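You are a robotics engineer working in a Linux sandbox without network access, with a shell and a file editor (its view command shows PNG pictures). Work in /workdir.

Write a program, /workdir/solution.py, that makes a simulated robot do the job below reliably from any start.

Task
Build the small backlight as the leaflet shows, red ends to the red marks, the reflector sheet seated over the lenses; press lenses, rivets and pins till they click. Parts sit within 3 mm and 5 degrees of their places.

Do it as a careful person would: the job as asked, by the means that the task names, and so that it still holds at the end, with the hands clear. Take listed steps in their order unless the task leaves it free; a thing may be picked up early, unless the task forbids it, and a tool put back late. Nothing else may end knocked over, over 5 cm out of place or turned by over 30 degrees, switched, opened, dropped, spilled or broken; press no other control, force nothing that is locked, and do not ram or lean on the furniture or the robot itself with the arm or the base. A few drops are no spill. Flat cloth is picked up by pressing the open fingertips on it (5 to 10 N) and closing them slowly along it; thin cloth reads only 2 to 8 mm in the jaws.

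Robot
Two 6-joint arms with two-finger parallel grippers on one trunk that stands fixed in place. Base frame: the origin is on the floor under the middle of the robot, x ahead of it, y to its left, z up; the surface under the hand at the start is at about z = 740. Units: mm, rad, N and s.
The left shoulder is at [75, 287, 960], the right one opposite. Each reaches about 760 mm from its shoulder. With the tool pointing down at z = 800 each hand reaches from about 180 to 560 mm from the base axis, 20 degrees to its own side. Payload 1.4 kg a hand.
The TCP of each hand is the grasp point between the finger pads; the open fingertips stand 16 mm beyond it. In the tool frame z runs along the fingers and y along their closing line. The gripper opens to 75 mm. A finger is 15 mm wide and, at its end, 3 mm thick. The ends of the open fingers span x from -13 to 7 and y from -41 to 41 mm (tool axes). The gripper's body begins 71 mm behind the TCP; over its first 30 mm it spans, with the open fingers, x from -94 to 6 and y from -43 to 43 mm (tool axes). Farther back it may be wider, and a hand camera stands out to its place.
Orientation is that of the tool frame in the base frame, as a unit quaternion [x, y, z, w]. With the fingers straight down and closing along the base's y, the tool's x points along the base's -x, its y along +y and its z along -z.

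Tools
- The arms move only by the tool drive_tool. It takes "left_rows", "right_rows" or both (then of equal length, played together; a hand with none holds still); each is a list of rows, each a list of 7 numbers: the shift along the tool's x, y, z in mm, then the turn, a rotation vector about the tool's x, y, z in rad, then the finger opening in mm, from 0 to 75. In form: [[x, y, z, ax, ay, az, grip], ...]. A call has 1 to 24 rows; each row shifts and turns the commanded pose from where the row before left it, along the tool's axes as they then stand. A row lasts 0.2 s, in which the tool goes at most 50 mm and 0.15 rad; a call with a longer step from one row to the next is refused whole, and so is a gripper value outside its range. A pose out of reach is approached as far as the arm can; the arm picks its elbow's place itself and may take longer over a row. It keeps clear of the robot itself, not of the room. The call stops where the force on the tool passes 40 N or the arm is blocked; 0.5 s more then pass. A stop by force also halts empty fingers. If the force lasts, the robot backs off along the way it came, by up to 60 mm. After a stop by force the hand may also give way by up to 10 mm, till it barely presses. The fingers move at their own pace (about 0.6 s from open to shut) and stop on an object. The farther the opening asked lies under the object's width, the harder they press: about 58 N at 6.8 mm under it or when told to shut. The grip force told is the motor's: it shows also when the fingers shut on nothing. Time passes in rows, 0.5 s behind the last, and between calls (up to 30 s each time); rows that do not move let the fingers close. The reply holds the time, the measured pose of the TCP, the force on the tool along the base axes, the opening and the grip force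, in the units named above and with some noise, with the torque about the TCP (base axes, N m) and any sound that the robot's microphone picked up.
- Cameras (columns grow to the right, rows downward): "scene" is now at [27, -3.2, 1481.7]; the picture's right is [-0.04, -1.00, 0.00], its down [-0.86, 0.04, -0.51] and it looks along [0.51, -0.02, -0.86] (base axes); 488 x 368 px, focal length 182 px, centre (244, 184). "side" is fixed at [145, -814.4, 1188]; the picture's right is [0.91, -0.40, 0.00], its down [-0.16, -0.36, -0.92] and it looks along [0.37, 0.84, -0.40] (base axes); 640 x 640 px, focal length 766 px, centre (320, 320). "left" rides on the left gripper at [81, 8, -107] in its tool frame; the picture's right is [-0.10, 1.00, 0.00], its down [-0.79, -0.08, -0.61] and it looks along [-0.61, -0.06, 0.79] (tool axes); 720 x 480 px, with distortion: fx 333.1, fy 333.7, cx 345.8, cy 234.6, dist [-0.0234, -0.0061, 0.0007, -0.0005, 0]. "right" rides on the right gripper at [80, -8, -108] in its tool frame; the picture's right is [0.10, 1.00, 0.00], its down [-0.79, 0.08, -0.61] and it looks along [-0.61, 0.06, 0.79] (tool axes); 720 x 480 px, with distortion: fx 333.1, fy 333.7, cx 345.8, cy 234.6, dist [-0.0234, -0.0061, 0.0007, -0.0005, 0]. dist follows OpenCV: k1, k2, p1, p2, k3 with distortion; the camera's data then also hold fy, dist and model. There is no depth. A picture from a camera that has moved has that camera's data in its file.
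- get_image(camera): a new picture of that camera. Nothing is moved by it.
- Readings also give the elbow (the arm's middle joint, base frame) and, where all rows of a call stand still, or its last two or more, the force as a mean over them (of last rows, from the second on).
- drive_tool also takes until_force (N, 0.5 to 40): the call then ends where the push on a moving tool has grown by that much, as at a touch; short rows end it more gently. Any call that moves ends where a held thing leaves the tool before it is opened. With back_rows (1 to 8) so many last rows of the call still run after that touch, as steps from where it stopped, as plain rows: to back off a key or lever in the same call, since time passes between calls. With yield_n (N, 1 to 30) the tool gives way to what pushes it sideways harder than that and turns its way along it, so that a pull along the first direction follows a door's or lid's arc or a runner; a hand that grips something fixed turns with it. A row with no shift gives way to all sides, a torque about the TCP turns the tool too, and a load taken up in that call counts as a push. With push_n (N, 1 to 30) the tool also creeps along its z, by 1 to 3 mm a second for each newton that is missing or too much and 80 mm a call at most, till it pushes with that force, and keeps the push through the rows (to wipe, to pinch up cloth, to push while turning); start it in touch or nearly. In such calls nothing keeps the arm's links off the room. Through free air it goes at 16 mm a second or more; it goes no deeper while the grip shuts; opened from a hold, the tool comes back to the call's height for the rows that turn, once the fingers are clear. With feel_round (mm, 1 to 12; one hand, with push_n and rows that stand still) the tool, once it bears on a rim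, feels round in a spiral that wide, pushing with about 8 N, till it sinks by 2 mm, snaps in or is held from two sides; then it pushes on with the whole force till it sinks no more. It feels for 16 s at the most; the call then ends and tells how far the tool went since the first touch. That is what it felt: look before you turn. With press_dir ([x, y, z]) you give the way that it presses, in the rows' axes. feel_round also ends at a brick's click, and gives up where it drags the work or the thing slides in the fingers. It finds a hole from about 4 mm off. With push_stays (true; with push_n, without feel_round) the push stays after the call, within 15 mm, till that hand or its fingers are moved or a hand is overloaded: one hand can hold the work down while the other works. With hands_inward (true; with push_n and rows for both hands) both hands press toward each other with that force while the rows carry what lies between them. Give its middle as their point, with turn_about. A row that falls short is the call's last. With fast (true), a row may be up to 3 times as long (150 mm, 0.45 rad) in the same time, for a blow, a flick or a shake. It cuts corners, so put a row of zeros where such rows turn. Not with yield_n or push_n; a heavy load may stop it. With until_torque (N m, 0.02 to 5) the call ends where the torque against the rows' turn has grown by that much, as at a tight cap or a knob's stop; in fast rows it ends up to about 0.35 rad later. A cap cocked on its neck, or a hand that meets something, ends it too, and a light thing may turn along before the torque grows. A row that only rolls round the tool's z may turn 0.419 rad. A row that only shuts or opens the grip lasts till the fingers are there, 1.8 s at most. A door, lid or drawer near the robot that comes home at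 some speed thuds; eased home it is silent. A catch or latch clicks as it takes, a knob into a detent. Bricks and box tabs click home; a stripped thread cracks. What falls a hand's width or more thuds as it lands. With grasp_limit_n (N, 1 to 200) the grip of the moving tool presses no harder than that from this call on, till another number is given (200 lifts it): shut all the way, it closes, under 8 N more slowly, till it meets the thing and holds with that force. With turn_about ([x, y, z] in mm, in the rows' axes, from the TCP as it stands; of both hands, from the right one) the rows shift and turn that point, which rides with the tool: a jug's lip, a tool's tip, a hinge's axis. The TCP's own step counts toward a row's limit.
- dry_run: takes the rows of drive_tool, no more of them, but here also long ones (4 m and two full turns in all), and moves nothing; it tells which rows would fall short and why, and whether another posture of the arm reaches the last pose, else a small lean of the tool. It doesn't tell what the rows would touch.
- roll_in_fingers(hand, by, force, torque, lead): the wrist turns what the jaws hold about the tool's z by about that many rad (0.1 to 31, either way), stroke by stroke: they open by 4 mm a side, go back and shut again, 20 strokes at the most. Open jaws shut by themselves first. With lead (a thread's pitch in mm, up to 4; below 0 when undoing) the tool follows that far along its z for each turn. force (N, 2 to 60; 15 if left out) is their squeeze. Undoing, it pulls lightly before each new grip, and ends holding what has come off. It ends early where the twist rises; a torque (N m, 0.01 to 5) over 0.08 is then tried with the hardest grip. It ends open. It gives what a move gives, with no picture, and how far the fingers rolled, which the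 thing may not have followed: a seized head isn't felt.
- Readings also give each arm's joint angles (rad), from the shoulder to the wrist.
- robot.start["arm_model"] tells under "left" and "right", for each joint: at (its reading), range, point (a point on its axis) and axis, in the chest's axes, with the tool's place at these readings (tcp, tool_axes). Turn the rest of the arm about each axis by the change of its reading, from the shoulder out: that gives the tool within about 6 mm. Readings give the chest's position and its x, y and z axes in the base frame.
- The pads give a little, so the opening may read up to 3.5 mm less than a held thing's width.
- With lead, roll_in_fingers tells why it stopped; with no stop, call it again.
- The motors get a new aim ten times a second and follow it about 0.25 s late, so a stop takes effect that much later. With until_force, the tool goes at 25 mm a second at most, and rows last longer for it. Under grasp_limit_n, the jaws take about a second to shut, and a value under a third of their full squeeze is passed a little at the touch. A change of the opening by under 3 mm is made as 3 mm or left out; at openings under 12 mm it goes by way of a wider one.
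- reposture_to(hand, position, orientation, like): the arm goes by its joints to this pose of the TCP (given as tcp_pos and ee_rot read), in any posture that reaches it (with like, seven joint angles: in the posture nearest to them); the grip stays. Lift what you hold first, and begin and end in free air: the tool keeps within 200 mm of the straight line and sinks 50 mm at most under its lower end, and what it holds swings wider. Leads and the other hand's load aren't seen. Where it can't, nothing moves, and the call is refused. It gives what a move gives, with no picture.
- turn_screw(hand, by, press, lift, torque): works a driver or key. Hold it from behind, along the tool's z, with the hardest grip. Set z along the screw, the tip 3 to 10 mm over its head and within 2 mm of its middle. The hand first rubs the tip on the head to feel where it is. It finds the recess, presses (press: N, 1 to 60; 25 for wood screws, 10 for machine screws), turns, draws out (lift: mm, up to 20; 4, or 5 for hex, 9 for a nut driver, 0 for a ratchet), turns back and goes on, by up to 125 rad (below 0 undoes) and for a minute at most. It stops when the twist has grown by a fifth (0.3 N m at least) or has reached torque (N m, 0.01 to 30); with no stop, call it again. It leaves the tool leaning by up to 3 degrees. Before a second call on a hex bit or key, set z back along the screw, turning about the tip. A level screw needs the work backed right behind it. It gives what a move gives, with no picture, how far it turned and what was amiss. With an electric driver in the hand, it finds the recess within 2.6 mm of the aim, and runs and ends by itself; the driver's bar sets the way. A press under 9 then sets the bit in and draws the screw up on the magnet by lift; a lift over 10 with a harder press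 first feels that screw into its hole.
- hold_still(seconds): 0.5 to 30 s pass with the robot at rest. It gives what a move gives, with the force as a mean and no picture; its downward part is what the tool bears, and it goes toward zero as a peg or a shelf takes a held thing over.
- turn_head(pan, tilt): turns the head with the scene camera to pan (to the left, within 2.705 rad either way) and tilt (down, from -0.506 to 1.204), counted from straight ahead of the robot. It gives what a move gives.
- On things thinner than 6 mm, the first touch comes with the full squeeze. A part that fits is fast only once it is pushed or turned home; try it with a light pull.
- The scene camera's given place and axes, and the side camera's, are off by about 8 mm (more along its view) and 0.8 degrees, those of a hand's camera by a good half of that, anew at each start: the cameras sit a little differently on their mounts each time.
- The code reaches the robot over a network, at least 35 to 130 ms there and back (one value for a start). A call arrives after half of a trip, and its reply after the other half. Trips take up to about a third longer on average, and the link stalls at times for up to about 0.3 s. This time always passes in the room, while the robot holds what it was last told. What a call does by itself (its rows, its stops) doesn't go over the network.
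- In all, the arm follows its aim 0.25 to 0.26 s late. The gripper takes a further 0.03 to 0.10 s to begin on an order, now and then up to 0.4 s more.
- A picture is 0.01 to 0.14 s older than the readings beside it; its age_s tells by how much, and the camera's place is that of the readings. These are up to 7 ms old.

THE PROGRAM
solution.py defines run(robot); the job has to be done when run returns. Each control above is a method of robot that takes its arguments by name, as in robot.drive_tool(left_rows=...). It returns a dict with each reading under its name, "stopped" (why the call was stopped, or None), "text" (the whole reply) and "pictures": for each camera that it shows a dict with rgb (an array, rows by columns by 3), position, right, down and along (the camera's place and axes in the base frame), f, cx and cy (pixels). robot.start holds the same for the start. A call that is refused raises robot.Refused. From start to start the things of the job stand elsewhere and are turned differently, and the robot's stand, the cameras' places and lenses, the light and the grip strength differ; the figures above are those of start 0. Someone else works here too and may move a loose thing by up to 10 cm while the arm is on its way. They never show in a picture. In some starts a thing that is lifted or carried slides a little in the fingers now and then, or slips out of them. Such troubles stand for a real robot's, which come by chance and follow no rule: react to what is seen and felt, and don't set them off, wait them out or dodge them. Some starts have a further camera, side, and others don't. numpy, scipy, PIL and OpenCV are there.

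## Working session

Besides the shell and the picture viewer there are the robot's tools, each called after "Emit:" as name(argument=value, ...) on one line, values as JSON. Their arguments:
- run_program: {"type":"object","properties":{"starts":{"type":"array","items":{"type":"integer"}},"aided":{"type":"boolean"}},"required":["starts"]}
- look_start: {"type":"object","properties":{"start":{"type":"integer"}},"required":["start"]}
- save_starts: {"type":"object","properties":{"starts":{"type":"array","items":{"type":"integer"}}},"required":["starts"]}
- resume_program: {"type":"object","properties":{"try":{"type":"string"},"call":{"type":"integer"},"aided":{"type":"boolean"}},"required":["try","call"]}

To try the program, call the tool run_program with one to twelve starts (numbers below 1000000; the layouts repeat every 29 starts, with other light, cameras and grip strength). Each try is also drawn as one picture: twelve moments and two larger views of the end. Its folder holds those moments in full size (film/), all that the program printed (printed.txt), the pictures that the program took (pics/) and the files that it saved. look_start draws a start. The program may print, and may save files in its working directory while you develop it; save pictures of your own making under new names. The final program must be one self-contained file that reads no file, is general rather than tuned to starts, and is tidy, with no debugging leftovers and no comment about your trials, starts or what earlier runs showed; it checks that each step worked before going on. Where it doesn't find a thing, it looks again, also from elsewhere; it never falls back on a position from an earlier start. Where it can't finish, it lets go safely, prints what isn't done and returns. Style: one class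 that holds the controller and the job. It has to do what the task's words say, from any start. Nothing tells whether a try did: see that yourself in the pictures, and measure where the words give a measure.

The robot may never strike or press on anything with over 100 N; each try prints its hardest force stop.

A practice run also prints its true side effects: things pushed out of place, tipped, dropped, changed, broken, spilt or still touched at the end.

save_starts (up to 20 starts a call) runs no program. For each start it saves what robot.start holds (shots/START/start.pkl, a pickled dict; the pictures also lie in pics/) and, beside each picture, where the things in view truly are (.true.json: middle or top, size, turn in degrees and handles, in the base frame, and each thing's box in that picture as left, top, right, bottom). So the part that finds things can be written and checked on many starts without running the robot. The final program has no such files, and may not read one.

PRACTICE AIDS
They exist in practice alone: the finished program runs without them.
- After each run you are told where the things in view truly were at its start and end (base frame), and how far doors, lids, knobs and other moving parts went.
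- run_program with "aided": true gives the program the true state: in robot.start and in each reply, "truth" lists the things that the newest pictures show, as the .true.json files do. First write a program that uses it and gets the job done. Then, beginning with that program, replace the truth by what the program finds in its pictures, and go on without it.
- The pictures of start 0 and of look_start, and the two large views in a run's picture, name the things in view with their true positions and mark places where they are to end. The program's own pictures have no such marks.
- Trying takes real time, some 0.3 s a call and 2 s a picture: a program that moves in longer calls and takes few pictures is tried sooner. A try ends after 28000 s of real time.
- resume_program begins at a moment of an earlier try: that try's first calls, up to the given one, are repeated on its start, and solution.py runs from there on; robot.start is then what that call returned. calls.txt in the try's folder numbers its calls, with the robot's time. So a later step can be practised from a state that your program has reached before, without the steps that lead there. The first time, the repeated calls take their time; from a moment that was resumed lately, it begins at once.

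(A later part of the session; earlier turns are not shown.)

```bash
cd /workdir && cat src/40_motion* src/45_plan*
```

```text
    # ---------------------------------------------------------------- motion

    def drive(self, hand, poses, still=2, pace=48, **options):
        """Sends the commanded pose along `poses`, by at most `pace` mm a row."""
        arm = self.arms[hand]
        path = [arm.command]
        for pose in poses:
            start, step = path[-1], inverse(path[-1]) @ pose
            count = int(max(length(step[:3, 3]) / pace, length(turn_of(step)) / 0.147)) + 1
            path += [start @ part_of(step, k / count) for k in range(1, count + 1)]
        path += [path[-1]] * still
        for first in range(0, len(path) - 1, 24):
            part = path[first:first + 25]
            steps = [inverse(a) @ b for a, b in zip(part, part[1:])]
            rows = [[float(v) for v in (*step[:3, 3], *turn_of(step), arm.grip)] for step in steps]
            self.read(self.robot.drive_tool(**{hand + "_rows": rows}, **options))
            arm.command = part[-1]
            sounds = str(self.reading.get("heard"))
            if "snap" in sounds or "pop" in sounds:
                self.clicked = sounds.rfind("snap") > sounds.rfind("pop")
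            if self.reading["stopped"] or "out of reach" in self.reading["text"]:
                arm.command, arm.lag = self.forward(hand, arm.joints), np.eye(4)
            if self.has_lost() and not arm.held and len(poses) < 2:
                return self.drive(hand, poses, still, pace)
            if self.reading["stopped"]:
                raise Setback(self.reading["stopped"])

    def has_lost(self):
        return "left the tool" in str(self.reading["stopped"])

    def note_landing(self, hand):
        """The arm lands a little off its command. Most of that recurs in the next move, a little of it for good."""
        arm = self.arms[hand]
        miss = inverse(arm.command) @ self.forward(hand, arm.joints)
        arm.command, arm.lag = arm.command @ part_of(miss, 0.05), part_of(miss, 0.65)

    def set_grip(self, hand, opening, force=None):
        self.arms[hand].grip = float(opening)
        self.drive(hand, [], still=1, **({"grasp_limit_n": force} if force else {}))

    def sweep(self, hand, start, end):
        """Postures from one to another, a row apart; a large load is carried at half the speed."""
        held = self.arms[hand].held
        probe = [self.forward(hand, q) for q in np.linspace(start, end, 7)]
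        rows = max(max(length(b[:3, 3] - a[:3, 3]) / 45, length(turn_of(inverse(a) @ b)) / 0.14)
                   for a, b in zip(probe, probe[1:]))
        return list(np.linspace(start, end, int(rows * (12 if held and held.kind in MARKS else 6)) + 2)[1:])

    def evade(self, hand, joints, heights):
        """This posture, or the nearest higher or more folded one in which hand and load clear these heights."""
        arm = self.arms[hand]
        balls, pose = self.hand_balls(hand, arm.grip), self.tool_pose(hand, joints)
        if arm.held:
            load = apply(self.local_pose(arm.held), self.body(arm.held.kind))
            balls = np.vstack([balls, np.pad(load, ((0, 0), (0, 1)))])
        if self.clearance(heights, pose, balls) > 0:
            return joints
        about = shift(*pose[:3, 3]) @ turn(z=joints[0])
        poses = about @ [shift(-back, 0, up) @ turn(y=-lean * DEG) for up, back, lean in EVASIONS] @ inverse(about) @ pose
        postures = self.joints_for(hand, poses)
        costs = EVASIONS @ [1, 1.5, 4] - 50 * np.minimum(self.clearance(heights, poses, balls), 0) + 0 * postures[:, 0]
        return joints if np.isnan(costs).all() else postures[np.nanargmin(costs)]

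    def travel(self, hand, joints):
        """Goes to a posture, over the low things and round the tall ones."""
        heights = self.height_map() + 8
        start, end = self.arms[hand].joints, self.evade(hand, joints, ndimage.maximum_filter(heights, 9))
        heights = np.maximum(ndimage.maximum_filter(heights, 31), TABLE + CRUISE)
        way = [self.evade(hand, q, heights) for q in [start] + self.sweep(hand, start, end)[:-1]]
        self.drive(hand, [self.forward(hand, q) for q in way + [end] if q is not start])
        self.note_landing(hand)

    def posture_for(self, hand, pose):
        joints = self.joints_for(hand, pose)
        if np.isnan(joints).any():
            raise Setback(f"out of the {hand} arm's reach")
        return joints

    def move(self, hand, pose, still=2, push=0):
        """Commands the tool straight to a pose nearby, and the joints so far beyond it as to press down with `push`."""
        joints = self.posture_for(hand, pose)
        levers = slopes(lambda q: apply(self.tool_pose(hand, q), FINGERTIPS), joints)[1][2]
        command = self.forward(hand, joints - push * levers / JOINT_STIFFNESS) @ inverse(self.arms[hand].lag)
        self.drive(hand, [command], still, 14)

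    def go(self, hand, pose, tolerance=(0.5, 0.5, 0.5), tries=1):
        """Moves through free air, and again as long as the fingertips land too far from their place."""
        for attempt in range(tries):
            miss = apply(self.tool_pose(hand), FINGERTIPS) - apply(pose, FINGERTIPS)
            if length(miss / tolerance) < 0.85 + 0.15 * attempt:
                break
            self.move(hand, pose)
            self.note_landing(hand)

    def lifted(self, hand, tool, most, least=0):
        """A tool pose raised as far as the arm allows; open fingers keep to their plane, to clear what is between them."""
        closing = tool[:3, 1] * (self.arms[hand].grip > 20)
        way = (UP - closing * closing[2]) / max(1 - closing[2] ** 2, 0.5)
        poses = np.array([shift(*height * way) for height in np.linspace(most, least, 8)]) @ tool
        return poses[np.argmin(np.isnan(self.joints_for(hand, poses)[:, 0]))]

    def rise(self, hand, by):
        self.go(hand, self.lifted(hand, self.tool_pose(hand), by))

    def hover(self, hand, tool, above):
        """Travels to above a tool pose, high enough for the camera to look down on the spot."""
        camera = (tool @ self.arms[hand].mount)[2, 3] - apply(tool, FINGERTIPS)[2]
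        self.make_room_for(hand)
        self.travel(hand, self.posture_for(hand, self.lifted(hand, tool, max(above, 95 - camera), above)))

    def take_posture(self, hand, outward, reach, height, lean):
        """Goes to a pose that is given from the shoulder, with angles in degrees."""
        heading = outward * DEG * np.sign(SHOULDER[hand][1])
        place = SHOULDER[hand][:2] + reach * np.array([np.cos(heading), np.sin(heading)])
        joints = self.backward(hand, shift(*place, height) @ pointing_down(heading, lean * DEG))
        if np.abs(joints - self.arms[hand].joints).max() > 0.1:
            self.travel(hand, joints)

    def make_room_for(self, hand):
        for other in HANDS:
            if other != hand:
                self.take_posture(other, *PARKED)

    def aim_at(self, point, distance, hands=HANDS, twist=0, lean=0):
        """Brings a hand's camera to where it sees a point past fingers and rims; tells which hand."""
        walls = ndimage.maximum_filter(self.height_map(without=self.all_of(*PROFILES)), 7)
        heights, offers = np.maximum(ndimage.maximum_filter(walls, 9) + 15, TABLE + CRUISE), []
        foot = np.r_[point[:2], self.on_map(walls, point) + 6]
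        ways = np.array(list(itertools.product(range(-105, 106, 15), range(-20, 51, 5), (16, 26), (0, 40, 80))))
        for hand in hands:
            arm = self.arms[hand]
            heading = np.arctan2(*(point - SHOULDER[hand])[1::-1])
            tools = np.array([shift(*point) @ pointing_down(heading + a * DEG, b * DEG)
                              @ shift(*-apply(arm.mount @ turn(x=above * DEG), (distance + farther) * UP))
                              for a, b, above, farther in ways])
            sights = (tools @ arm.mount)[:, None, :3, 3] - foot
            rays = foot + sights / length(sights)[..., None] * np.arange(2, 90, 3)[:, None]
            hidden = np.maximum(self.on_map(walls, rays) - rays[..., 2], 0).max(1)
            costs = (self.efforts(hand, tools, arm.grip, heights) + 2 * hidden
                     + length((ways - [twist, lean, 16, 0]) / [20, 20, 10, 30]) ** 2)
            offers.append((costs.min(), hand, tools[costs.argmin()]))
        cost, hand, tool = min(offers)
        if np.isinf(cost):
            if distance > 400:
                raise Setback("no hand can look there")
            return self.aim_at(point, distance + 100, hands, twist, lean)
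        self.make_room_for(hand)
        self.travel(hand, self.joints_for(hand, tool))
        return hand

    # -------------------------------------------------------------- planning

    def body(self, kind):
        """Points on the surface of a thing, in its own axes."""
        if kind in PROFILES:
            return np.array([(r * np.cos(a), r * np.sin(a), z) for r, z in PROFILES[kind] for a in np.arange(8) * 45 * DEG])
        grid = np.array(list(itertools.product(np.linspace(-1, 1, 13), np.linspace(-1, 1, 7)))) * HALF_SIZE[kind]
        top = self.relief(kind, *grid.T)
        return np.vstack([np.c_[grid, top], np.c_[grid, top - top.min()]])

    @staticmethod
    def relief(kind, x, y):
        """The height of a large thing's top, in its own axes."""
        wall = np.maximum(np.abs(x) - 141, np.abs(y) - 66) * 0.82
        if kind == "board":
            bars = (np.abs(np.abs(x) - 85) < 7) & (y > 11)
            posts = np.any([np.hypot(x - a, y - b) < 8 for a, b, _ in LENS_POSTS], 0)
            holes = np.any([np.hypot(x - a, y - b) < 4 for a, b in MARKS[kind][:, :2]], 0)
            return BOARD_TOP + 10 * bars + 9 * posts - holes
        return {"pan": np.clip(PAN_FLOOR + wall, PAN_FLOOR + 3 * (np.abs(np.abs(y) - 32) > 20), PAN_RIM),
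                "sheet": np.clip(wall, 0, 27), "strip": np.full(x.shape, 3.0)}[kind]

    def height_map(self, without=()):
        heights = self.fixtures.copy()
        for thing in self.things:
            if thing.hand or any(thing is other for other in without):
                continue
            pose = self.pose_of(thing)
            reach = int((30 if thing.kind in PROFILES else 220) / MAP_CELL)
            middle = np.clip((pose[:2, 3] - MAP_CORNER) // MAP_CELL, reach, np.array(MAP_SHAPE) - reach).astype(int)
            window = tuple(slice(m - reach, m + reach) for m in middle)
            cells = MAP_CELLS[window]
            if thing.kind in PROFILES:
                slant = length(pose[:2, 2])
                axis = apply(pose, PROFILES[thing.kind][:, 1:] * UP)
                top = np.max([(length(cells - point[:2]) < radius + 2.5 + 3 * slant) * (point[2] + radius * slant)
                              for point, radius in zip(axis, PROFILES[thing.kind][:, 0])], 0)
            else:
                local = (cells - pose[:2, 3]) @ pose[:2, :2]
                top = (np.all(np.abs(local) < np.add(HALF_SIZE[thing.kind], 2), -1)
                       * (pose[2, 3] + self.relief(thing.kind, local[..., 0], local[..., 1])))
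            heights[window] = np.maximum(heights[window], top)
        return heights

    @staticmethod
    def on_map(grid, points):
        cells = np.clip((points[..., :2] - MAP_CORNER) / MAP_CELL, 0, np.array(MAP_SHAPE) - 1).astype(int)
        return grid[cells[..., 0], cells[..., 1]]

    def hand_balls(self, hand, opening):
        finger = FINGER_BALLS + [0, opening / 2, 0, 0]
        camera = np.c_[apply(self.arms[hand].mount, CAMERA_BALLS[:, :3]), CAMERA_BALLS[:, 3]]
        return np.vstack([finger, finger * [1, -1, 1, 1], HAND_BALLS, camera])

    def clearance(self, heights, poses, balls):
        points = apply(poses, balls[:, :3])
        return (points[..., 2] - balls[:, 3] - self.on_map(heights, points)).min(-1)

    @staticmethod
    def side_grasp(lean, low, ahead=None):
        """The tool round a part that stands on its origin, the fingers' lowest corner at height `low`."""
        corner = np.array([5.0 if lean >= 0 else -6.1, 0, 16])
        if ahead is None:
            ahead = -corner[0] * max(1 - abs(lean) / (45 if lean >= 0 else 30), -0.3)
        return shift(ahead, 0, low) @ pointing_down(0, lean * DEG) @ shift(*-corner)

    @staticmethod
    def centred_grasp(height, lean, roll=0):
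        """The tool with the pads' ends well round the point at this height on a part's axis."""
        return shift(z=height) @ turn(x=roll * DEG) @ pointing_down(0, lean * DEG) @ shift(-0.5, 0, -12.3)

    def grasps(self, part):
        """Ways to hold a part: the tool in the part's axes, a price, and whether the part can be fitted so."""
        low = HANDLING[part.kind].low
        if part.kind == "strip":
            ways = [(shift(x) @ turn(z=heading) @ self.side_grasp(lean, low), (lean / 40) ** 2 + abs(x) / 50, True)
                    for x in (-60, -15, 15, 60) for heading in (0, np.pi) for lean in range(-25, 51, 5)]
        elif part.kind == "sheet":
            walls = [shift(x, -99, 27) @ turn(z=np.pi / 2) for x in (-80, -40, 0, 40, 80)] + [shift(-174, 0, 27)]
            ways = [(wall @ pointing_down(0, 50.6 * DEG) @ turn(z=side * np.pi / 2) @ shift(z=SHEET_BITE)
                     @ turn(y=swing * DEG) @ shift(z=-16), (swing / 30) ** 2 + length(wall[:2, 3]) / 40, True)
                    for wall in walls for side in (-1, 1) for swing in range(-30, 46, 15)]
        else:
            ways = [(self.side_grasp(lean, low), ((lean - 8) / 30) ** 2 + 0.04 * max(lean - 40, 0) ** 2, True)
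                    for lean in range(-28, 57, 4)]
        if part.kind in ("rivet", "pin") and self.is_upright(part):
            ways += [(self.centred_grasp(MIDDLE[part.kind], lean, roll), 9 + (roll / 15) ** 2, False)
                     for lean in range(50, 63, 2) for roll in (-35, -30, -25, -15, 15, 25, 30, 35)]
            ways += [(self.centred_grasp(16, lean, roll), 24, False) for lean in range(48, 59, 2) for roll in (-45, 45)]
        elif part.kind in ("rivet", "pin"):
            ways += [(self.side_grasp(lean, 10, ahead=-2.5 * np.sign(lean) * (lean < 0)), 3, True)
                     for lean in (-42, -40, -38, -36, 54, 56, 58, 60)]
            ways += [(self.centred_grasp(MIDDLE[part.kind], side + lean), 2, False)
                     for side in (90, 180, 270) for lean in range(-52, 53, 13)]
            askew = ((13.5, 14, 5), (13.5, 27, 7), (13.5, 45, 16), (9, 90, 14))[:4 if part.kind == "rivet" else 2]
            ways += [(self.centred_grasp(height, side + lean, sign * roll), price, False) for height, roll, price in askew
                     for side in (90, 270) for lean in (40, 44, 48, 52) for sign in (-1, 1)]
        if self.is_inverted(part):
            underside = shift(z=PROFILES[part.kind][-1, 1]) @ turn(y=np.pi)
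            ways += [(underside @ self.side_grasp(lean, 2, -1.5 * np.sign(lean)), 2, False) for lean in range(-33, 55, 3)]
        if part.hand:
            ways.append((inverse(self.local_pose(part)), 0, not part.badly_held))
        poses, prices, final = map(np.array, zip(*ways))
        variety = np.random.default_rng(self.failures + part.index[0]).uniform(0, min(2 * self.failures, 9), len(prices))
        return Record(poses=poses, prices=prices + variety, final=final)

    def is_upright(self, part):
        return self.pose_of(part)[2, 2] > 0.9

    def is_inverted(self, part):
        return self.pose_of(part)[2, 2] < -0.9

    @staticmethod
    def symmetries(kind):
        count = {"strip": 1, "sheet": 2}.get(kind, 36)
        return np.array([turn(z=2 * np.pi * k / count) for k in range(count)])

    def efforts(self, hand, tools, opening, heights, slack=0):
        """How awkward each of these tool poses is; infinite if out of reach or in collision."""
        joints = self.joints_for(hand, tools)
        able = ~np.isnan(joints[..., 0] + self.joints_for(hand, shift(z=40) @ tools)[..., 0])
        joints = joints[able]
        balls = self.hand_balls(hand, opening)
        room = self.clearance(heights, tools[able], balls[balls[:, 3] >= 2])
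        sight = np.linspace([*self.arms[hand].mount[:3, 3], 2], [*FINGERTIPS, 9], 25)[:-6]
        tight = np.minimum(joints - JOINT_LOW - [0, 0, 0.06, 0, 0, 0], JOINT_HIGH - joints)
        effort = (np.sum(np.exp(-tight / [0.1, 0.1, 0.2, 0.1, 0.1, 0.1]), 1) * 6 + 4 * np.exp(-np.abs(room) / 4)
                  + 0.3 * joints[:, 5] ** 2 + 5 * (self.clearance(heights, tools[able], sight) < 0))
        clear = ((self.clearance(heights, tools[able], balls) > -3 * slack) & (room > -slack)
                 & (tight.min(1) > 0.03 * (1 - slack)))
        efforts = np.full(able.shape, np.inf)
        efforts[able] = np.where(clear, effort, np.inf)
        return efforts

    @staticmethod
    def stop_at(pose, parent=None, price=0.0, above=3.0, drop=0.0, seat=None, tipped=0):
        """A pose on a part's way, and how far above it the part is lined up and let go.

        A part that is let go while `tipped` settles into the pose of the stop listed that many places earlier.
        """
        return Record(pose=pose, parent=parent, price=price, above=above, drop=drop, seat=seat, tipped=tipped)

    def stop_at_seat(self, kind, seat):
        parent, pose = self.pan, shift(*seat)
        if kind == "lens":
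            parent = next(strip for strip in self.all_of("strip") if strip.seat and strip.seat[1] == seat[1])
            pose = shift(*np.subtract(seat, parent.seat))
        return self.stop_at(pose, parent, 0, HANDLING[kind].above, HANDLING[kind].drop, seat)

    def rate(self, stop, part, grasps, heights, slack):
        """Adds to a stop, for each hand and grasp, the best turn of the part about its axis and the cost."""
        turns, way = self.symmetries(part.kind), HANDLING[part.kind]
        stop.place = self.pose_of(stop.parent) @ stop.pose
        lift = stop.drop if part.hand or part.kind != "strip" else 0
        tools = shift(z=lift) @ stop.place @ turns[:, None] @ grasps.poses
        efforts = np.array([self.efforts(hand, tools, way.loose if stop.seat else way.around, heights, slack)
                            for hand in HANDS])
        stop.turns, stop.costs = turns[efforts.argmin(1)], efforts.min(1) + (grasps.prices + stop.price) / 2
        if stop.seat:
            stop.costs[:, ~grasps.final] = np.inf
        return stop

    def plan(self, part, seat, relays=True, slack=0):
        """The next carry that brings a part to a seat, if need be by way of resting places."""
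        heights, grasps = self.height_map(without=[part]), self.grasps(part)
        stops = [self.stop_at(self.pose_of(part)), self.stop_at_seat(part.kind, seat)]
        here, *stops = (self.rate(stop, part, grasps, heights, slack) for stop in stops)
        if part.hand:
            here.costs[:], here.turns[:] = np.inf, np.eye(4)
            here.costs[HANDS.index(part.hand), -1] = 0
        if relays and (here.costs + stops[0].costs).min() > RELAY_COST + 3:
            stops += [self.rate(stop, part, grasps, heights, slack) for stop in self.resting_places(part, heights)]
        costs = np.array([stop.costs + length((stop.place - stops[0].place)[:2, 3]) / 400 for stop in stops])
        onward = np.where(np.arange(len(stops)) == 0, 0, 1000.0 if part.hand else np.inf)[:, None, None]
        for _ in range(4):
            relayed = (costs + (costs + onward).min(0)).min((1, 2), keepdims=True) + RELAY_COST
            onward = np.minimum(onward, relayed[[k - stop.tipped for k, stop in enumerate(stops)]])
        total = here.costs + costs + onward
        stop, hand, grasp = np.unravel_index(total.argmin(), total.shape)
        return Record(part=part, cost=total.min(), hand=HANDS[hand], stop=stops[stop], final=grasps.final[grasp],
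                      grasp=here.turns[hand, grasp] @ grasps.poses[grasp],
                      end=stops[stop].pose @ stops[stop].turns[hand, grasp] @ inverse(here.turns[hand, grasp]))

    def next_carry(self, part, seat):
        """Plans with full clearances, and where that leaves no way, with tighter ones."""
        for slack in (0, 0.5, 1)[2 * bool(part.hand):]:
            carry = self.plan(part, seat, slack=slack)
            if np.isfinite(carry.cost):
                return carry
        raise Setback(f"no hand can bring a {part.kind} to its place")

    def footprint(self, thing, margin=0):
        pose = self.pose_of(thing)
        return np.all(np.abs((MAP_CELLS - pose[:2, 3]) @ pose[:2, :2]) < np.add(HALF_SIZE[thing.kind], margin), -1)

    @staticmethod
    def spread_out(usable, apart):
        """Usable points of the map within easy reach, at least so far apart."""
        points, chosen = MAP_CELLS[usable & (MAP_REACH > 220) & (MAP_REACH < 600)], []
        while len(points):
            chosen.append(points[length(points - [330, 0]).argmin()])
            points = points[length(points - chosen[-1]) > apart]
        return chosen

    def resting_places(self, part, heights):
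        """The stops at which a part can be put down for a while."""
        if part.kind in MARKS:
            poses = []
            for heading in np.arange(0, 180, 30) * DEG:
                offsets = np.moveaxis(np.mgrid[-110:111, -110:111], 0, -1) * MAP_CELL @ turn(z=heading)[:2, :2]
                shape = np.all(np.abs(offsets) < np.add(HALF_SIZE[part.kind], 12), -1).astype(np.float32)
                blocked = cv2.filter2D((~self.table | (heights > TABLE)).astype(np.float32), -1, shape)
                poses += [shift(*point, TABLE) @ turn(z=heading + flip) for point in self.spread_out(blocked < 0.5, 80)[:5]
                          for flip in (0, np.pi)[:3 - len(self.symmetries(part.kind))]]
            return [self.stop_at(pose, above=6, drop=2.5) for pose in poses]
        (board,), (sheet,) = self.all_of("board"), self.all_of("sheet")
        ground = ndimage.minimum_filter(self.table, 31) & ~self.footprint(self.pan) & ~self.footprint(sheet)
        level = ndimage.maximum_filter(heights, 27) - ndimage.minimum_filter(heights, 11) < 0.5
        steady = self.is_upright(part) and not part.badly_held
        stops = [self.stop_at(shift(*point, self.on_map(heights, point)), price=3 if steady else 8)
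                 for point in self.spread_out(ground & level, 70)[:25]]
        if part.kind == "lens":
            snug = [self.stop_at(shift(x, 0, PAN_RAILS), self.pan) for x in LED_STEPS]
        else:
            snug = [self.stop_at(shift(*hole), board, above=12, drop=1.5) for hole in BOARD_HOLES]
        stops += [stop for stop in snug if self.is_vacant(apply(self.pose_of(stop.parent), stop.pose[:3, 3]), part)]
        if self.is_upright(part) and (part.kind == "lens" or not part.hand):
            return stops
        roomy = ground & (ndimage.maximum_filter(heights, 41) < TABLE + 0.5)
        stops += [self.stop_at(shift(*point, TABLE) @ self.lying(part.kind, heading, 90 + 8 * tipped),
                               price=3 + 3 * tipped ** 2, tipped=tipped)
                  for point in self.spread_out(roomy, 130)[:5] for heading in range(0, 360, 45)
                  for tipped in range(3 if self.is_inverted(part) else 1)]
        return stops + [self.stop_at(shift(z=16) @ stop.pose, price=80) for stop in stops[-12:] if part.hand]
```

```bash
cd /workdir && cat src/60_job* src/70_run*
```

```text
    # -------------------------------------------------------------- handling

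    def approach(self, hand, target, tool, above):
        """Comes to hover over the pose that `tool()` gives, and makes sure that the target is there."""
        self.hover(hand, tool(), above)
        view = self.look(hand, target)
        if target is None or target.seen:
            return view
        if not self.inspect(target, [hand]):
            raise Setback(f"the {target.kind} is not where it was")
        self.hover(hand, tool(), above)
        return self.look(hand)

    def pick(self, carry):
        """Takes up a part.

        A lens on its post has to be taken too low to be pressed on with that hold.
        Fingers that come at a pin askew open wider on one side, to pass its spike.
        """
        hand, part = carry.hand, carry.part
        arm, way = self.arms[hand], HANDLING[part.kind]
        pinch = part.kind == "sheet"
        on_post = part.kind == "lens" and tuple(part.rest[:3, 3]) in LENS_POSTS
        wider = 5 * carry.grasp[2, 1] * (part.kind == "pin")

        def tool(back=0.0):
            return self.pose_of(part) @ carry.grasp @ shift(0, wider, -back * pinch)

        arm.grip = way.around + 2 * abs(wider)
        self.loosen(part, 1.2 * ANY_SHIFT * (part.parent is None))
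        self.approach(hand, part, lambda: tool(30), 15 if pinch else 35)
        self.go(hand, self.lifted(hand, tool(20), 2.5 * (not pinch)))
        self.look(hand, part)
        self.go(hand, shift(z=-DEEPER * on_post) @ tool(), (1, 1, 0.8 if self.is_upright(part) else 0.5), 5)
        if part.kind == "strip":
            self.move(hand, shift(z=-DEEPER) @ tool())
        self.set_grip(hand, 0, way.squeeze)
        if not -2.5 < arm.width - way.width < (2.5 if carry.stop.seat else 6):
            self.set_grip(hand, way.around)
            part.examined = False
            raise Setback(f"the {part.kind} did not come into the jaws")
        off = inverse(self.tool_pose(hand)) @ tool()
        x, _, z = apply(off, FINGERTIPS)
        in_hand = shift(x, 0, z) @ turn(y=turn_of(off)[1]) @ shift(*-FINGERTIPS) @ inverse(carry.grasp)
        self.put(part, in_hand, IN_THE_PINCH if pinch else 0.2 * IN_THE_JAWS, hand=hand)
        arm.held, part.badly_held, part.seat = part, on_post or not carry.final, None
        self.rise(hand, 40)
        if not carry.stop.seat and not on_post:
            self.check_load(self.look(hand))

    def check_load(self, view):
        """Sees whether the part has slid in the fingers, and fails if it is gone."""
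        arm = self.arms[view.hand]
        part = arm.held
        if arm.width < HANDLING[part.kind].width - 2.5:
            raise Setback(f"the {part.kind} has slipped")
        if part.kind != "lens":
            askew = part.kind in PROFILES and abs(part.rest[1, 2]) > 0.1
            self.loosen(part, 1.5 * (ASKEW if askew else IN_THE_JAWS))
            self.track(view, part, 5 if part.kind == "sheet" else 2)

    def deliver(self, carry):
        """Brings the held part to a stop and lets go of it, unless it doesn't go home there."""
        hand, part, stop = carry.hand, carry.part, carry.stop

        def tool(height, aside=(0, 0)):
            return shift(*aside, height) @ self.pose_of(stop.parent) @ carry.end @ inverse(self.local_pose(part))

        target = self.chain(stop.parent)[-1] if stop.parent and part.kind != "sheet" else None
        self.check_load(self.approach(hand, target, lambda: tool(stop.above), 30))
        self.go(hand, tool(stop.above + 2))
        if stop.seat or stop.above > 10:
            self.check_load(self.look(hand))
        if stop.seat and HANDLING[part.kind].push:
            if not self.press_home(hand, tool):
                part.badly_held = True
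                self.failures += 1
                return self.rise(hand, 35)
        else:
            self.go(hand, tool(stop.above), (0.7, 0.7, 3), 3 * (stop.above > 10))
            self.go(hand, tool(stop.drop + 0.5))
            self.move(hand, tool(stop.drop - 1.5), still=0)
        self.let_go(hand, carry.end, stop.parent)
        part.seat = stop.seat
        if stop.seat and part.kind in MARKS:
            self.check_seat(part)
        elif stop.seat and not self.clicked:
            part.seat = None
            raise Setback(f"the {part.kind} has come off again")

    def press_home(self, hand, tool):
        """Presses the held part into its seat, after a miss where that most likely still is; tells whether it went."""
        arm = self.arms[hand]
        part, way = arm.held, HANDLING[arm.held.kind]

        def off_seat():
            return apply(self.tool_pose(hand), FINGERTIPS) - apply(tool(0), FINGERTIPS)

        def is_home():
            return self.clicked if part.kind in PROFILES else off_seat()[2] < 4.5

        offsets = np.moveaxis(np.mgrid[-20:21, -20:21], 0, -1) / 4
        belief = (1 + (length(offsets) / 2.2) ** 2 + (offsets @ tool(0)[:2, 1] / 1.5) ** 2) ** -2
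        self.clicked = False
        for attempt in range(6):
            aim = offsets.reshape(-1, 2)[ndimage.gaussian_filter(belief, 2.5).argmax()]
            self.go(hand, tool(way.above, aim), (0.7, 0.7, 2), 3)
            if attempt % 2:
                self.check_load(self.look(hand))
            unloaded, height, push = arm.force[2], way.above - 4, 0
            self.go(hand, tool(height, aim), (0.5, 0.5, 3), 3)
            landed, most = off_seat()[:2], way.push * (1 + 0.13 * min(attempt, 2))
            while not is_home() and height > -12 and push < 40 and length(off_seat()[:2] - landed) < 5:
                borne = arm.force[2] - unloaded
                if borne > most or (borne > 12 and off_seat()[2] + GIVE * borne > 5.5):
                    break
                if borne < 4 and not push:
                    height -= 5 if height > 0 else 3
                else:
                    push += np.clip(most - borne, 4, 11)
                self.move(hand, tool(height, aim), 1, push)
            if push:
                self.move(hand, tool(height, aim), 0)
            for thing in [self.pan] + self.all_of("strip"):
                self.loosen(thing, 0.3 * ON_THE_LEVEL)
            if is_home():
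                return True
            belief *= 1 - 0.93 * np.exp(-(length(offsets - (landed + aim) / 2) / 1.3) ** 4)
        return False

    def let_go(self, hand, pose, parent):
        arm = self.arms[hand]
        part = arm.held
        self.set_grip(hand, HANDLING[part.kind].loose)
        arm.held = None
        self.put(part, pose, ON_THE_LEVEL, parent)
        if not self.is_upright(part):
            on_its_side = self.lying(part.kind, np.arctan2(pose[1, 2], pose[0, 2]) / DEG, 90)
            self.put(part, shift(*apply(pose, MIDDLE[part.kind] * UP)[:2], TABLE) @ on_its_side, 2 * ON_THE_LEVEL)
        if part.kind == "sheet":
            self.go(hand, self.tool_pose(hand) @ shift(z=-30))
        self.rise(hand, 35)

    def check_seat(self, part):
        """Measures whether a strip or the sheet lies flat in its seat."""
        self.loosen(part, np.array([2, 2, 3, 3 * (part.kind == "sheet"), 3, 2]))
        seen = self.inspect(part)
        corners = self.body(part.kind)
        off = np.abs(apply(self.local_pose(part), corners) - apply(part.rest, corners)).max(0)
        if not seen or np.any(off > (2.5, 2.5, 3)):
            part.seat, part.examined = None, seen
            raise Setback(f"the {part.kind} is not in its seat")
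        self.put(part, part.rest, 0.5 * ON_THE_LEVEL, self.pan)

    def count_seated(self):
        """Looks whether all round parts that were fitted are still there."""
        unseen = [part for part in self.all_of(*PROFILES) if part.seat]
        for distance, twist, lean in VIEWPOINTS * 2:
            middle = np.mean([self.pose_of(part)[:3, 3] for part in unseen], 0)
            view = self.look(self.aim_at(middle, distance, twist=twist, lean=lean), self.pan)
            unseen = [part for part in unseen if self.fit_outline(view, part.kind, self.pose_of(part), 4).share < 0.55]
            if not unseen:
                return
        for thing in unseen if self.pan.seen else [self.pan]:
            thing.examined, thing.seat = False, None
        raise Setback(f"a {unseen[0].kind} is missing from its seat")

    def withdraw(self):
        """Gets the hands clear after a setback, and notes what they have lost."""
        for hand, arm in self.arms.items():
            part = arm.held
            lost = self.has_lost()
            if apply(self.tool_pose(hand), FINGERTIPS)[2] < TABLE + CRUISE:
                self.rise(hand, 35)
            if part:
                self.drive(hand, [], still=3)
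            if part and (lost or arm.width < HANDLING[part.kind].width - 2.5):
                arm.held, part.examined = None, False
                self.put(part, shift(*self.pose_of(part)[:2, 3], TABLE), ON_THE_LEVEL)
                self.set_grip(hand, 20)
        for part in self.all_of(*PROFILES):
            if not part.examined:
                self.last_loss = self.pose_of(part)[:2, 3]
                self.forget(part)

    def take_stock(self):
        """Finds again the large things that are not where they were."""
        view = self.overview()
        for thing in self.all_of(*MARKS):
            if thing.hand or thing.seat:
                continue
            moved = all(length((pose - self.pose_of(thing))[:2, 3]) > 25 for pose in self.locate(view, thing.kind))
            if (moved or not thing.examined) and not (thing.examined and self.inspect(thing)):
                self.find_large(thing, view)

    # --------------------------------------------------------------- the job

    def free_seats(self, kind):
        return [seat for seat in SEATS[kind] if all(part.seat != seat for part in self.all_of(kind))]

    def next_pair(self, kind):
        """The free seat that is the hardest to reach, and the part that is best brought there."""
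        seat = max(self.free_seats(kind), key=lambda seat: min(
            length(apply(self.pose_of(self.pan), seat) - SHOULDER[hand]) for hand in HANDS))
        loose = [part for part in self.all_of(kind) if not part.seat]
        if not loose:
            raise Setback(f"a {kind} is not to be found")
        return seat, min(loose, key=lambda part: (not part.hand, self.plan(part, seat, False).cost))

    def fit_one(self, kind):
        """Brings one part of a kind to its seat."""
        loose = [part for part in self.all_of(kind) if not part.seat]
        if kind in self.lacking() and (not loose or self.failures == 1) and not any(part.hand for part in loose):
            self.search([kind])
        seat, part = self.next_pair(kind)
        for _ in range(7):
            if not part.hand:
                self.pick(self.next_carry(part, seat))
            self.deliver(self.next_carry(part, seat))
            if part.seat:
                return
        raise Setback(f"a {kind} does not get to its place")

    def build(self):
        self.survey()
        for kind in HANDLING:
            while self.free_seats(kind):
                try:
                    if self.failures:
                        self.withdraw()
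                        self.take_stock()
                    self.fit_one(kind)
                    self.failures = 0
                    if kind in PROFILES and not self.free_seats(kind):
                        self.count_seated()
                except (Setback, self.robot.Refused) as setback:
                    print("Setback:", setback)
                    self.setbacks, self.failures = self.setbacks + 1, self.failures + 1
                    if self.failures > MOST_FAILURES:
                        raise
        self.make_room_for(None)


    def give_up(self):
        """Puts down what the hands hold and takes them out of the way."""
        for hand, arm in self.arms.items():
            try:
                if arm.held:
                    arm.held.badly_held = True
                    self.deliver(self.next_carry(arm.held, SEATS[arm.held.kind][0]))
                self.take_posture(hand, *PARKED)
            except (Setback, self.robot.Refused) as setback:
                print(f"The {hand} hand could not finish clearing up:", setback)
                self.set_grip(hand, 30)


def run(robot):
    builder = BacklightBuilder(robot)
    try:
        builder.build()
        print("The backlight is built.")
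    except (Setback, robot.Refused) as setback:
        builder.give_up()
        print(f"Stopped because {setback}. Not fitted:",
              ", ".join(f"{len(builder.free_seats(kind))} x {kind}" for kind in HANDLING if builder.free_seats(kind)))
```

```bash
cd /workdir && cat src/30_vision* src/35_parts*
```

```text
    # ---------------------------------------------------------------- vision

    def photo(self, hand):
        view = optics_of(self.robot.get_image(camera=hand)["pictures"][hand])
        view.hand, view.joints, view.opening = hand, self.arms[hand].joints, self.arms[hand].width
        view.free = self.free_pixels(view)
        self.turn_to(view)
        return view

    @staticmethod
    def project(view, points, camera=None):
        local = apply(inverse(view.camera if camera is None else camera), points)
        flat = local[..., :2] / np.maximum(local[..., 2:], 1e-3)
        x, y = flat[..., 0], flat[..., 1]
        square = np.minimum(x * x + y * y, 2.5)
        k1, k2, p1, p2, k3 = view.distortion
        radial = 1 + square * (k1 + square * (k2 + square * k3))
        near = square < 2.5
        bent = np.stack([x * radial + near * (2 * p1 * x * y + p2 * (square + 2 * x * x)),
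                         y * radial + near * (2 * p2 * x * y + p1 * (square + 2 * y * y))], -1)
        return np.clip(bent * view.focal + view.centre, -5000, 5000)

    @staticmethod
    def point_at(view, pixels, height):
        """Where the rays of these pixels meet a level plane."""
        flat = ((np.asarray(pixels, float) - view.centre) / view.focal).reshape(-1, 1, 2)
        flat = cv2.undistortPoints(flat, np.eye(3), view.distortion)[:, 0]
        rays = np.c_[flat, np.ones(len(flat))] @ view.camera[:3, :3].T
        origin = view.camera[:3, 3]
        return origin + rays * ((height - origin[2]) / np.minimum(rays[:, 2], -1e-3))[:, None]

    @staticmethod
    def sample(image, pixels):
        pixels = np.asarray(pixels, np.float32)
        grid = pixels if pixels.ndim == 3 else pixels[None]
        values = cv2.remap(image, grid[..., 0], grid[..., 1], cv2.INTER_LINEAR)
        return values if pixels.ndim == 3 else values[0]

    def free_pixels(self, view):
        """1 where the picture isn't covered by the gripper, else 0."""
        mount = self.arms[view.hand].mount
        hulls = [(hull + [0, view.opening / 2, 0]) * [1, side, 1] for hull in FINGER_HULLS for side in (1, -1)]
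        hulls.append(np.array(list(itertools.product((6, -60), (-50, 0, 50), (-57, -100)))))
        free = np.ones(view.rgb.shape[:2], np.uint8)
        for hull in hulls:
            cv2.fillConvexPoly(free, cv2.convexHull(self.project(view, hull, mount).round().astype(np.int32)), 0)
        return cv2.erode(free, np.ones((3, 3))).astype(np.float32)

    def steps_across(self, image, pixels, normals, reach):
        """Offsets along each normal, and how fast the image's value grows there."""
        offsets = np.arange(-reach - 2, reach + 2.1, 0.5)
        line = pixels[:, None] + offsets[:, None] * normals[:, None]
        along = normals[:, None, ::-1] * [0.7, -0.7]
        profile = sum(self.sample(image, line + side * along) for side in (-1, 0, 1)) / 3
        return offsets[3:-3], 2 * ndimage.gaussian_filter1d(profile, 1.6, axis=1, order=1)[:, 3:-3]

    @staticmethod
    def nearest_peaks(offsets, values):
        """For each row, the offset and height of its strongest peak, near ones preferred."""
        before, here, after = values[:, :-2], values[:, 1:-1], values[:, 2:]
        merit = here * np.exp(-0.5 * (offsets[1:-1] / offsets[-1]) ** 2) * (here > before) * (here >= after)
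        at = np.arange(len(values)), merit.argmax(1)
        bend = np.minimum(before[at] - 2 * here[at] + after[at], -1e-6)
        fine = np.clip(0.25 * (before[at] - after[at]) / bend, -0.25, 0.25)
        return offsets[1:-1][at[1]] + fine, np.where(merit[at] > 0, here[at], 0)

    def finger_outline(self, view, mount):
        points, ahead = [], []
        for side in (1, -1):
            corners = (FINGER + [0, view.opening / 2, 0]) * [1, side, 1]
            for a, b, start, end, count in FINGER_EDGES[:5 if view.opening > 40 else 3]:
                edge = corners[b] - corners[a]
                points.append(corners[a] + np.linspace(start, end, count)[:, None] * edge)
                ahead.append(points[-1] + 0.01 * side * edge)
        pixels = self.project(view, np.vstack(points), mount)
        along = self.project(view, np.vstack(ahead), mount) - pixels
        return pixels, along[:, ::-1] * [1, -1] / length(along)[:, None]

    def calibrate_mount(self, views):
        """Finds how the camera sits on the hand from the fingers' outline; tells whether it fits."""
        arm = self.arms[views[0].hand]
        shades = [np.log(view.rgb[..., 1] + 10) for view in views]
        gradients = [np.dstack([ndimage.gaussian_filter(shade, 3, order=order) for order in ((0, 1), (1, 0))])
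                     for shade in shades]

        def mount(values):
            return arm.mount @ shift(*values[:3]) @ turn(*values[3:6])

        grid = np.array(list(itertools.product(np.arange(-20, 20.1, 1), repeat=2)))
        trials = []
        for depth in np.arange(-24, 24.1, 2):
            merit = 0
            for view, gradient in zip(views, gradients):
                at = np.array([0, 0, depth, 0, 0, 0])
                normals = self.finger_outline(view, mount(at))[1]
                pixels, jacobian = slopes(lambda v: self.finger_outline(view, mount(v))[0].ravel(), at)
                moved = (pixels + grid @ jacobian[:, :2].T).reshape(len(grid), -1, 2)
                merit = merit + np.tanh(12 * (self.sample(gradient, moved) * normals).sum(-1)).sum(1)
            trials.append((merit.max(), *grid[merit.argmax()], depth))
        values = np.r_[max(trials)[1:], 0, 0, 0, 0]
        prior = 0.3 / np.array([10, 10, 10, 0.4 * DEG, 0.4 * DEG, 0.4 * DEG, 0.3])
        for reach in (5, 4, 3, 2, 2, 2):
            rows, gaps = [], []
            for view in views:
                pixels, normals = self.finger_outline(view, mount(values))
                found, strength = self.nearest_peaks(*self.steps_across(view.rgb[..., 1], pixels, normals, reach))
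                jacobian = slopes(lambda v: (self.finger_outline(view, mount(v))[0] * normals).sum(1) + v[6], values)[1]
                rows.append(jacobian[strength > 5])
                gaps.append(found[strength > 5] - values[6])
            rows, gaps = np.vstack(rows), np.concatenate(gaps)
            weighted = rows.T / (1 + (gaps / (0.08 * reach ** 2)) ** 2)
            values = values + np.linalg.solve(weighted @ rows + np.diag(prior ** 2),
                                              weighted @ gaps - prior ** 2 * values)
        if np.sum(np.abs(gaps) < 0.6) < 25 * len(views):
            return False
        arm.mount = mount(values)
        for view in views:
            view.free = self.free_pixels(view)
        return True

    def find_discs(self, view, pose, mark, reach):
        """Pixels of the discs that look like this mark within `reach` of its place."""
        x, y, z, radius, look = mark
        middle = apply(pose, [x, y, z])
        sight = view.camera[:3, 3] - middle
        grain = length(sight) / view.focal[0]
        facing = sight @ pose[:3, 2] / length(sight)
        if facing < 0.3 or radius * facing < 1.1 * grain:
            return []
        step = radius / 6
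        rim = radius + {DARK: max(1.4, 0.35 * radius), BRIGHT: 1.2, YELLOW: 2.0}[look]
        half = int(np.ceil(rim / step))
        span = np.arange(-half - int(reach / step) - 2, half + int(reach / step) + 3) * step
        plane = np.stack(np.broadcast_arrays(x + span[None], y + span[:, None], z), -1)
        pixels = self.project(view, apply(pose, plane))
        colour = self.sample(view.rgb, pixels)
        shade = colour.mean(2)
        patch = {DARK: -shade, BRIGHT: shade, YELLOW: colour[..., :2].mean(2) - colour[..., 2]}[look]
        distance = np.hypot(*np.mgrid[-half:half + 1, -half:half + 1]) * step
        window = (distance <= rim).astype(np.float32) / np.sum(distance <= rim)
        disc = 0.5 - 0.5 * np.tanh((distance - radius) / (1.1 * grain))
        disc = (disc - np.sum(disc * window)).astype(np.float32)
        power = np.sum(disc * disc * window)

        def mean(image, kernel=window):
            return cv2.matchTemplate(image, kernel.astype(np.float32), cv2.TM_CCORR)

        contrast = mean(patch, disc * window) / power
        match = contrast * np.sqrt(power / np.maximum(mean(patch * patch) - mean(patch) ** 2, 1))
        good = ((match > 0.72) & (contrast > 0.16 * mean(shade)) & (match == ndimage.maximum_filter(match, 5))
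                & (mean(self.sample(view.free, pixels)) > 0.98))
        found = []
        for row, column in sorted(np.argwhere(good[1:-1, 1:-1]) + 1, key=lambda at: -match[tuple(at)])[:6]:
            lines = match[row, column - 1:column + 2], match[row - 1:row + 2, column]
            fine = [0.5 * (a - c) / min(a - 2 * b + c, -1e-9) for a, b, c in lines]
            found.append(self.project(view, apply(pose, plane[row + half, column + half] + np.r_[fine, 0] * step)))
        return found

    def match_marks(self, view, pose, marks, expected, covariance):
        """The marks that are seen, as {number: pixel}, given where they are expected and how surely."""
        spread = np.sqrt(np.diag(covariance).reshape(-1, 2).max(1))
        grain = length(apply(pose, marks[:, :3]) - view.camera[:3, 3]) / view.focal[0]
        size = np.array(view.free.shape[::-1])
        inside = np.all(np.abs(expected.reshape(-1, 2) - size / 2) < size / 2 + np.minimum(spread, 40)[:, None], 1)
        candidates = [self.find_discs(view, pose, mark, np.clip(4 * s * g, 2.5, 60)) if seen else []
                      for mark, s, g, seen in zip(marks, spread, grain, inside)]
        noise = np.repeat(0.5 + 0.03 * np.minimum(spread, 60), 2)
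        return self.associate(expected, covariance + np.diag(noise ** 2), candidates)

    def track_marks(self, view, thing, least):
        """Looks for a large thing's marks and learns from them; tells whether enough were there."""
        marks = self.open_marks(thing)
        if len(marks) < least:
            return False
        seen = self.match_marks(view, self.pose_of(thing), marks, *self.forecast(view, thing, marks[:, :3]))
        if len(seen) < least:
            return False
        marks = marks[list(seen)]
        self.absorb(view, thing, marks[:, :3], list(seen.values()), np.where(marks[:, 4] == DARK, 0.25, 0.5))
        return True

    def open_marks(self, thing):
        marks = MARKS[thing.kind]
        if thing.kind == "strip" and thing.seat is not None:
            marks = marks[marks[:, 4] == YELLOW]
        for part in self.all_of(*PROFILES):
            if part.parent is thing:
                marks = marks[length(marks[:, :2] - part.rest[:2, 3]) > 8]
        return marks

    # ------------------------------------------------- seeing the round parts

    def outline(self, view, kind, pose):
        """Points along a round part's outline in this view (in its axes), and its outward normals there."""
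        angles = np.arange(28) * 2 * np.pi / 28
        rings = np.array([np.c_[r * np.cos(angles), r * np.sin(angles), z + 0 * angles] for r, z in PROFILES[kind]])
        pixels = self.project(view, apply(pose, rings))
        pieces = []
        for k in range(len(rings) - 1):
            solid, flat = np.vstack(rings[k:k + 2]), np.vstack(pixels[k:k + 2])
            hull = cv2.convexHull(flat.astype(np.float32), returnPoints=False)[:, 0]
            hull = np.r_[hull, hull[0]]
            sides = np.diff(flat[hull], axis=0)
            normals = sides[:, ::-1] * [1, -1] / np.maximum(length(sides), 1e-6)[:, None]
            way = np.r_[0, np.cumsum(length(sides))]
            stops = np.arange(0.5, way[-1], max(1.0, np.ptp(pixels, axis=(0, 1)).sum() / 45))
            pieces.append(Record(points=np.array([np.interp(stops, way, c) for c in solid[hull].T]).T,
                                 normals=normals[np.searchsorted(way, stops) - 1],
                                 walls=normals, limits=(normals * flat[hull[:-1]]).sum(1)))
        points = np.vstack([piece.points for piece in pieces])
        flat = self.project(view, apply(pose, points))
        shown = np.all([(flat @ piece.walls.T - piece.limits).max(1) > -0.15 for piece in pieces], 0)
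        shown &= ~np.any(np.tril((length(flat[:, None] - flat) < 0.7) & shown, -1), 1)
        return points[shown], np.vstack([piece.normals for piece in pieces])[shown]

    @staticmethod
    def edge_tensor(view):
        """For each pixel, how clear an edge it lies on, as a vector at twice the edge's angle."""
        if view.edges is None:
            shade = cv2.GaussianBlur(np.log(view.rgb + 25), (0, 0), 0.9)
            shade = np.dstack([shade, 3 * (shade[..., 1] - shade[..., 0])])
            across, down = (cv2.Sobel(shade, -1, *order, scale=1 / 8) for order in ((1, 0), (0, 1)))
            tensor = np.dstack([(across * across - down * down).sum(2), 2 * (across * down).sum(2)])
            size = length(tensor) + 1e-9
            view.edges = tensor * (view.free * np.tanh(np.sqrt(size) / 0.12) / size)[..., None]
        return view.edges

    def search_outline(self, view, kind, pose, reach):
        """The shift in the picture (up to `reach` pixels) at which the outline fits best, and how well (0 to 1)."""
        points, normals = self.outline(view, kind, pose)
        pixels = self.project(view, apply(pose, points))
        span = np.arange(-int(reach), int(reach) + 1)
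        shifts = np.stack(np.meshgrid(span, span), -1).reshape(-1, 2)
        doubled = np.c_[normals[:, 0] ** 2 - normals[:, 1] ** 2, 2 * normals.prod(1)]
        moved = shifts[:, None] + pixels
        shown = np.maximum(self.sample(view.free, moved).sum(1), 0.7 * len(points))
        merit = (self.sample(self.edge_tensor(view), moved) * doubled).sum((1, 2)) / shown
        return shifts[merit.argmax()], merit.max()

    def fit_outline(self, view, kind, pose, reach):
        """The points of an outline that lie on edges near its expected place, and their share of it."""
        points, normals = self.outline(view, kind, pose)
        aside, merit = self.search_outline(view, kind, pose, reach)
        pixels = self.project(view, apply(pose, points)) + aside
        shade = np.sqrt(view.rgb + 4)
        for tolerance in (1.0, 0.5):
            offsets, steps = self.steps_across(shade, pixels, normals, 2)
            gaps, strength = self.nearest_peaks(offsets, length(steps))
            found = pixels + gaps[:, None] * normals
            shown = np.minimum(self.sample(view.free, pixels + normals), self.sample(view.free, pixels - normals)) > 0.9
            weights = shown * np.minimum(strength / 0.5, 1) ** 2 / (1 + (gaps / tolerance) ** 2)
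            swirl = (pixels - pixels.mean(0))[:, ::-1] * [0.04, -0.04]
            rows = np.c_[normals, (normals * swirl).sum(1), np.ones(len(normals))]
            step = np.linalg.solve(rows.T * weights @ rows + np.diag([0.1, 0.1, 0.3, 2]), rows.T * weights @ gaps)
            pixels = pixels + step[:2] + step[2] * swirl
        fitting = shown & (strength > 0.15) & (np.abs(gaps - rows @ step) < 0.8)
        return Record(points=points[fitting], pixels=found[fitting], normals=normals[fitting], merit=merit,
                      share=fitting.sum() / max(shown.sum(), 0.4 * len(shown)))

    def slants(self, view, thing):
        """The poses of a round part as it may be turned about the line of sight."""
        pose, index = self.pose_of(thing), thing.index[3:]
        sight = (self.local_pose(thing) @ inverse(pose))[:3, :3] @ (pose - view.camera)[:3, 3]
        sight /= length(sight)
        way = self.covariance[np.ix_(index, index)] @ sight
        count = int(60 * np.sqrt(abs(way @ sight))) if thing.hand or not self.is_upright(thing) else 0
        for angle in np.arange(-count, count + 1) * 0.045:
            state = self.state.copy()
            state[index] += angle * way / (way @ sight + 1e-12)
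            yield self.pose_of(thing, state)

    def track_outline(self, view, thing):
        """Looks for a round part where it is expected and learns from it; tells whether it is there."""
        reach = np.clip(4 * np.sqrt(np.diag(self.forecast(view, thing, [MIDDLE[thing.kind] * UP])[1]).max()), 5, 30)
        pose = max(self.slants(view, thing), key=lambda pose: self.search_outline(view, thing.kind, pose, reach)[1])
        fit = self.fit_outline(view, thing.kind, pose, reach)
        there = fit.share > 0.5 and fit.share * fit.merit > 0.29
        if there:
            self.absorb(view, thing, fit.points, fit.pixels, 0.2 * np.sqrt(len(fit.points)), fit.normals)
        return there
```

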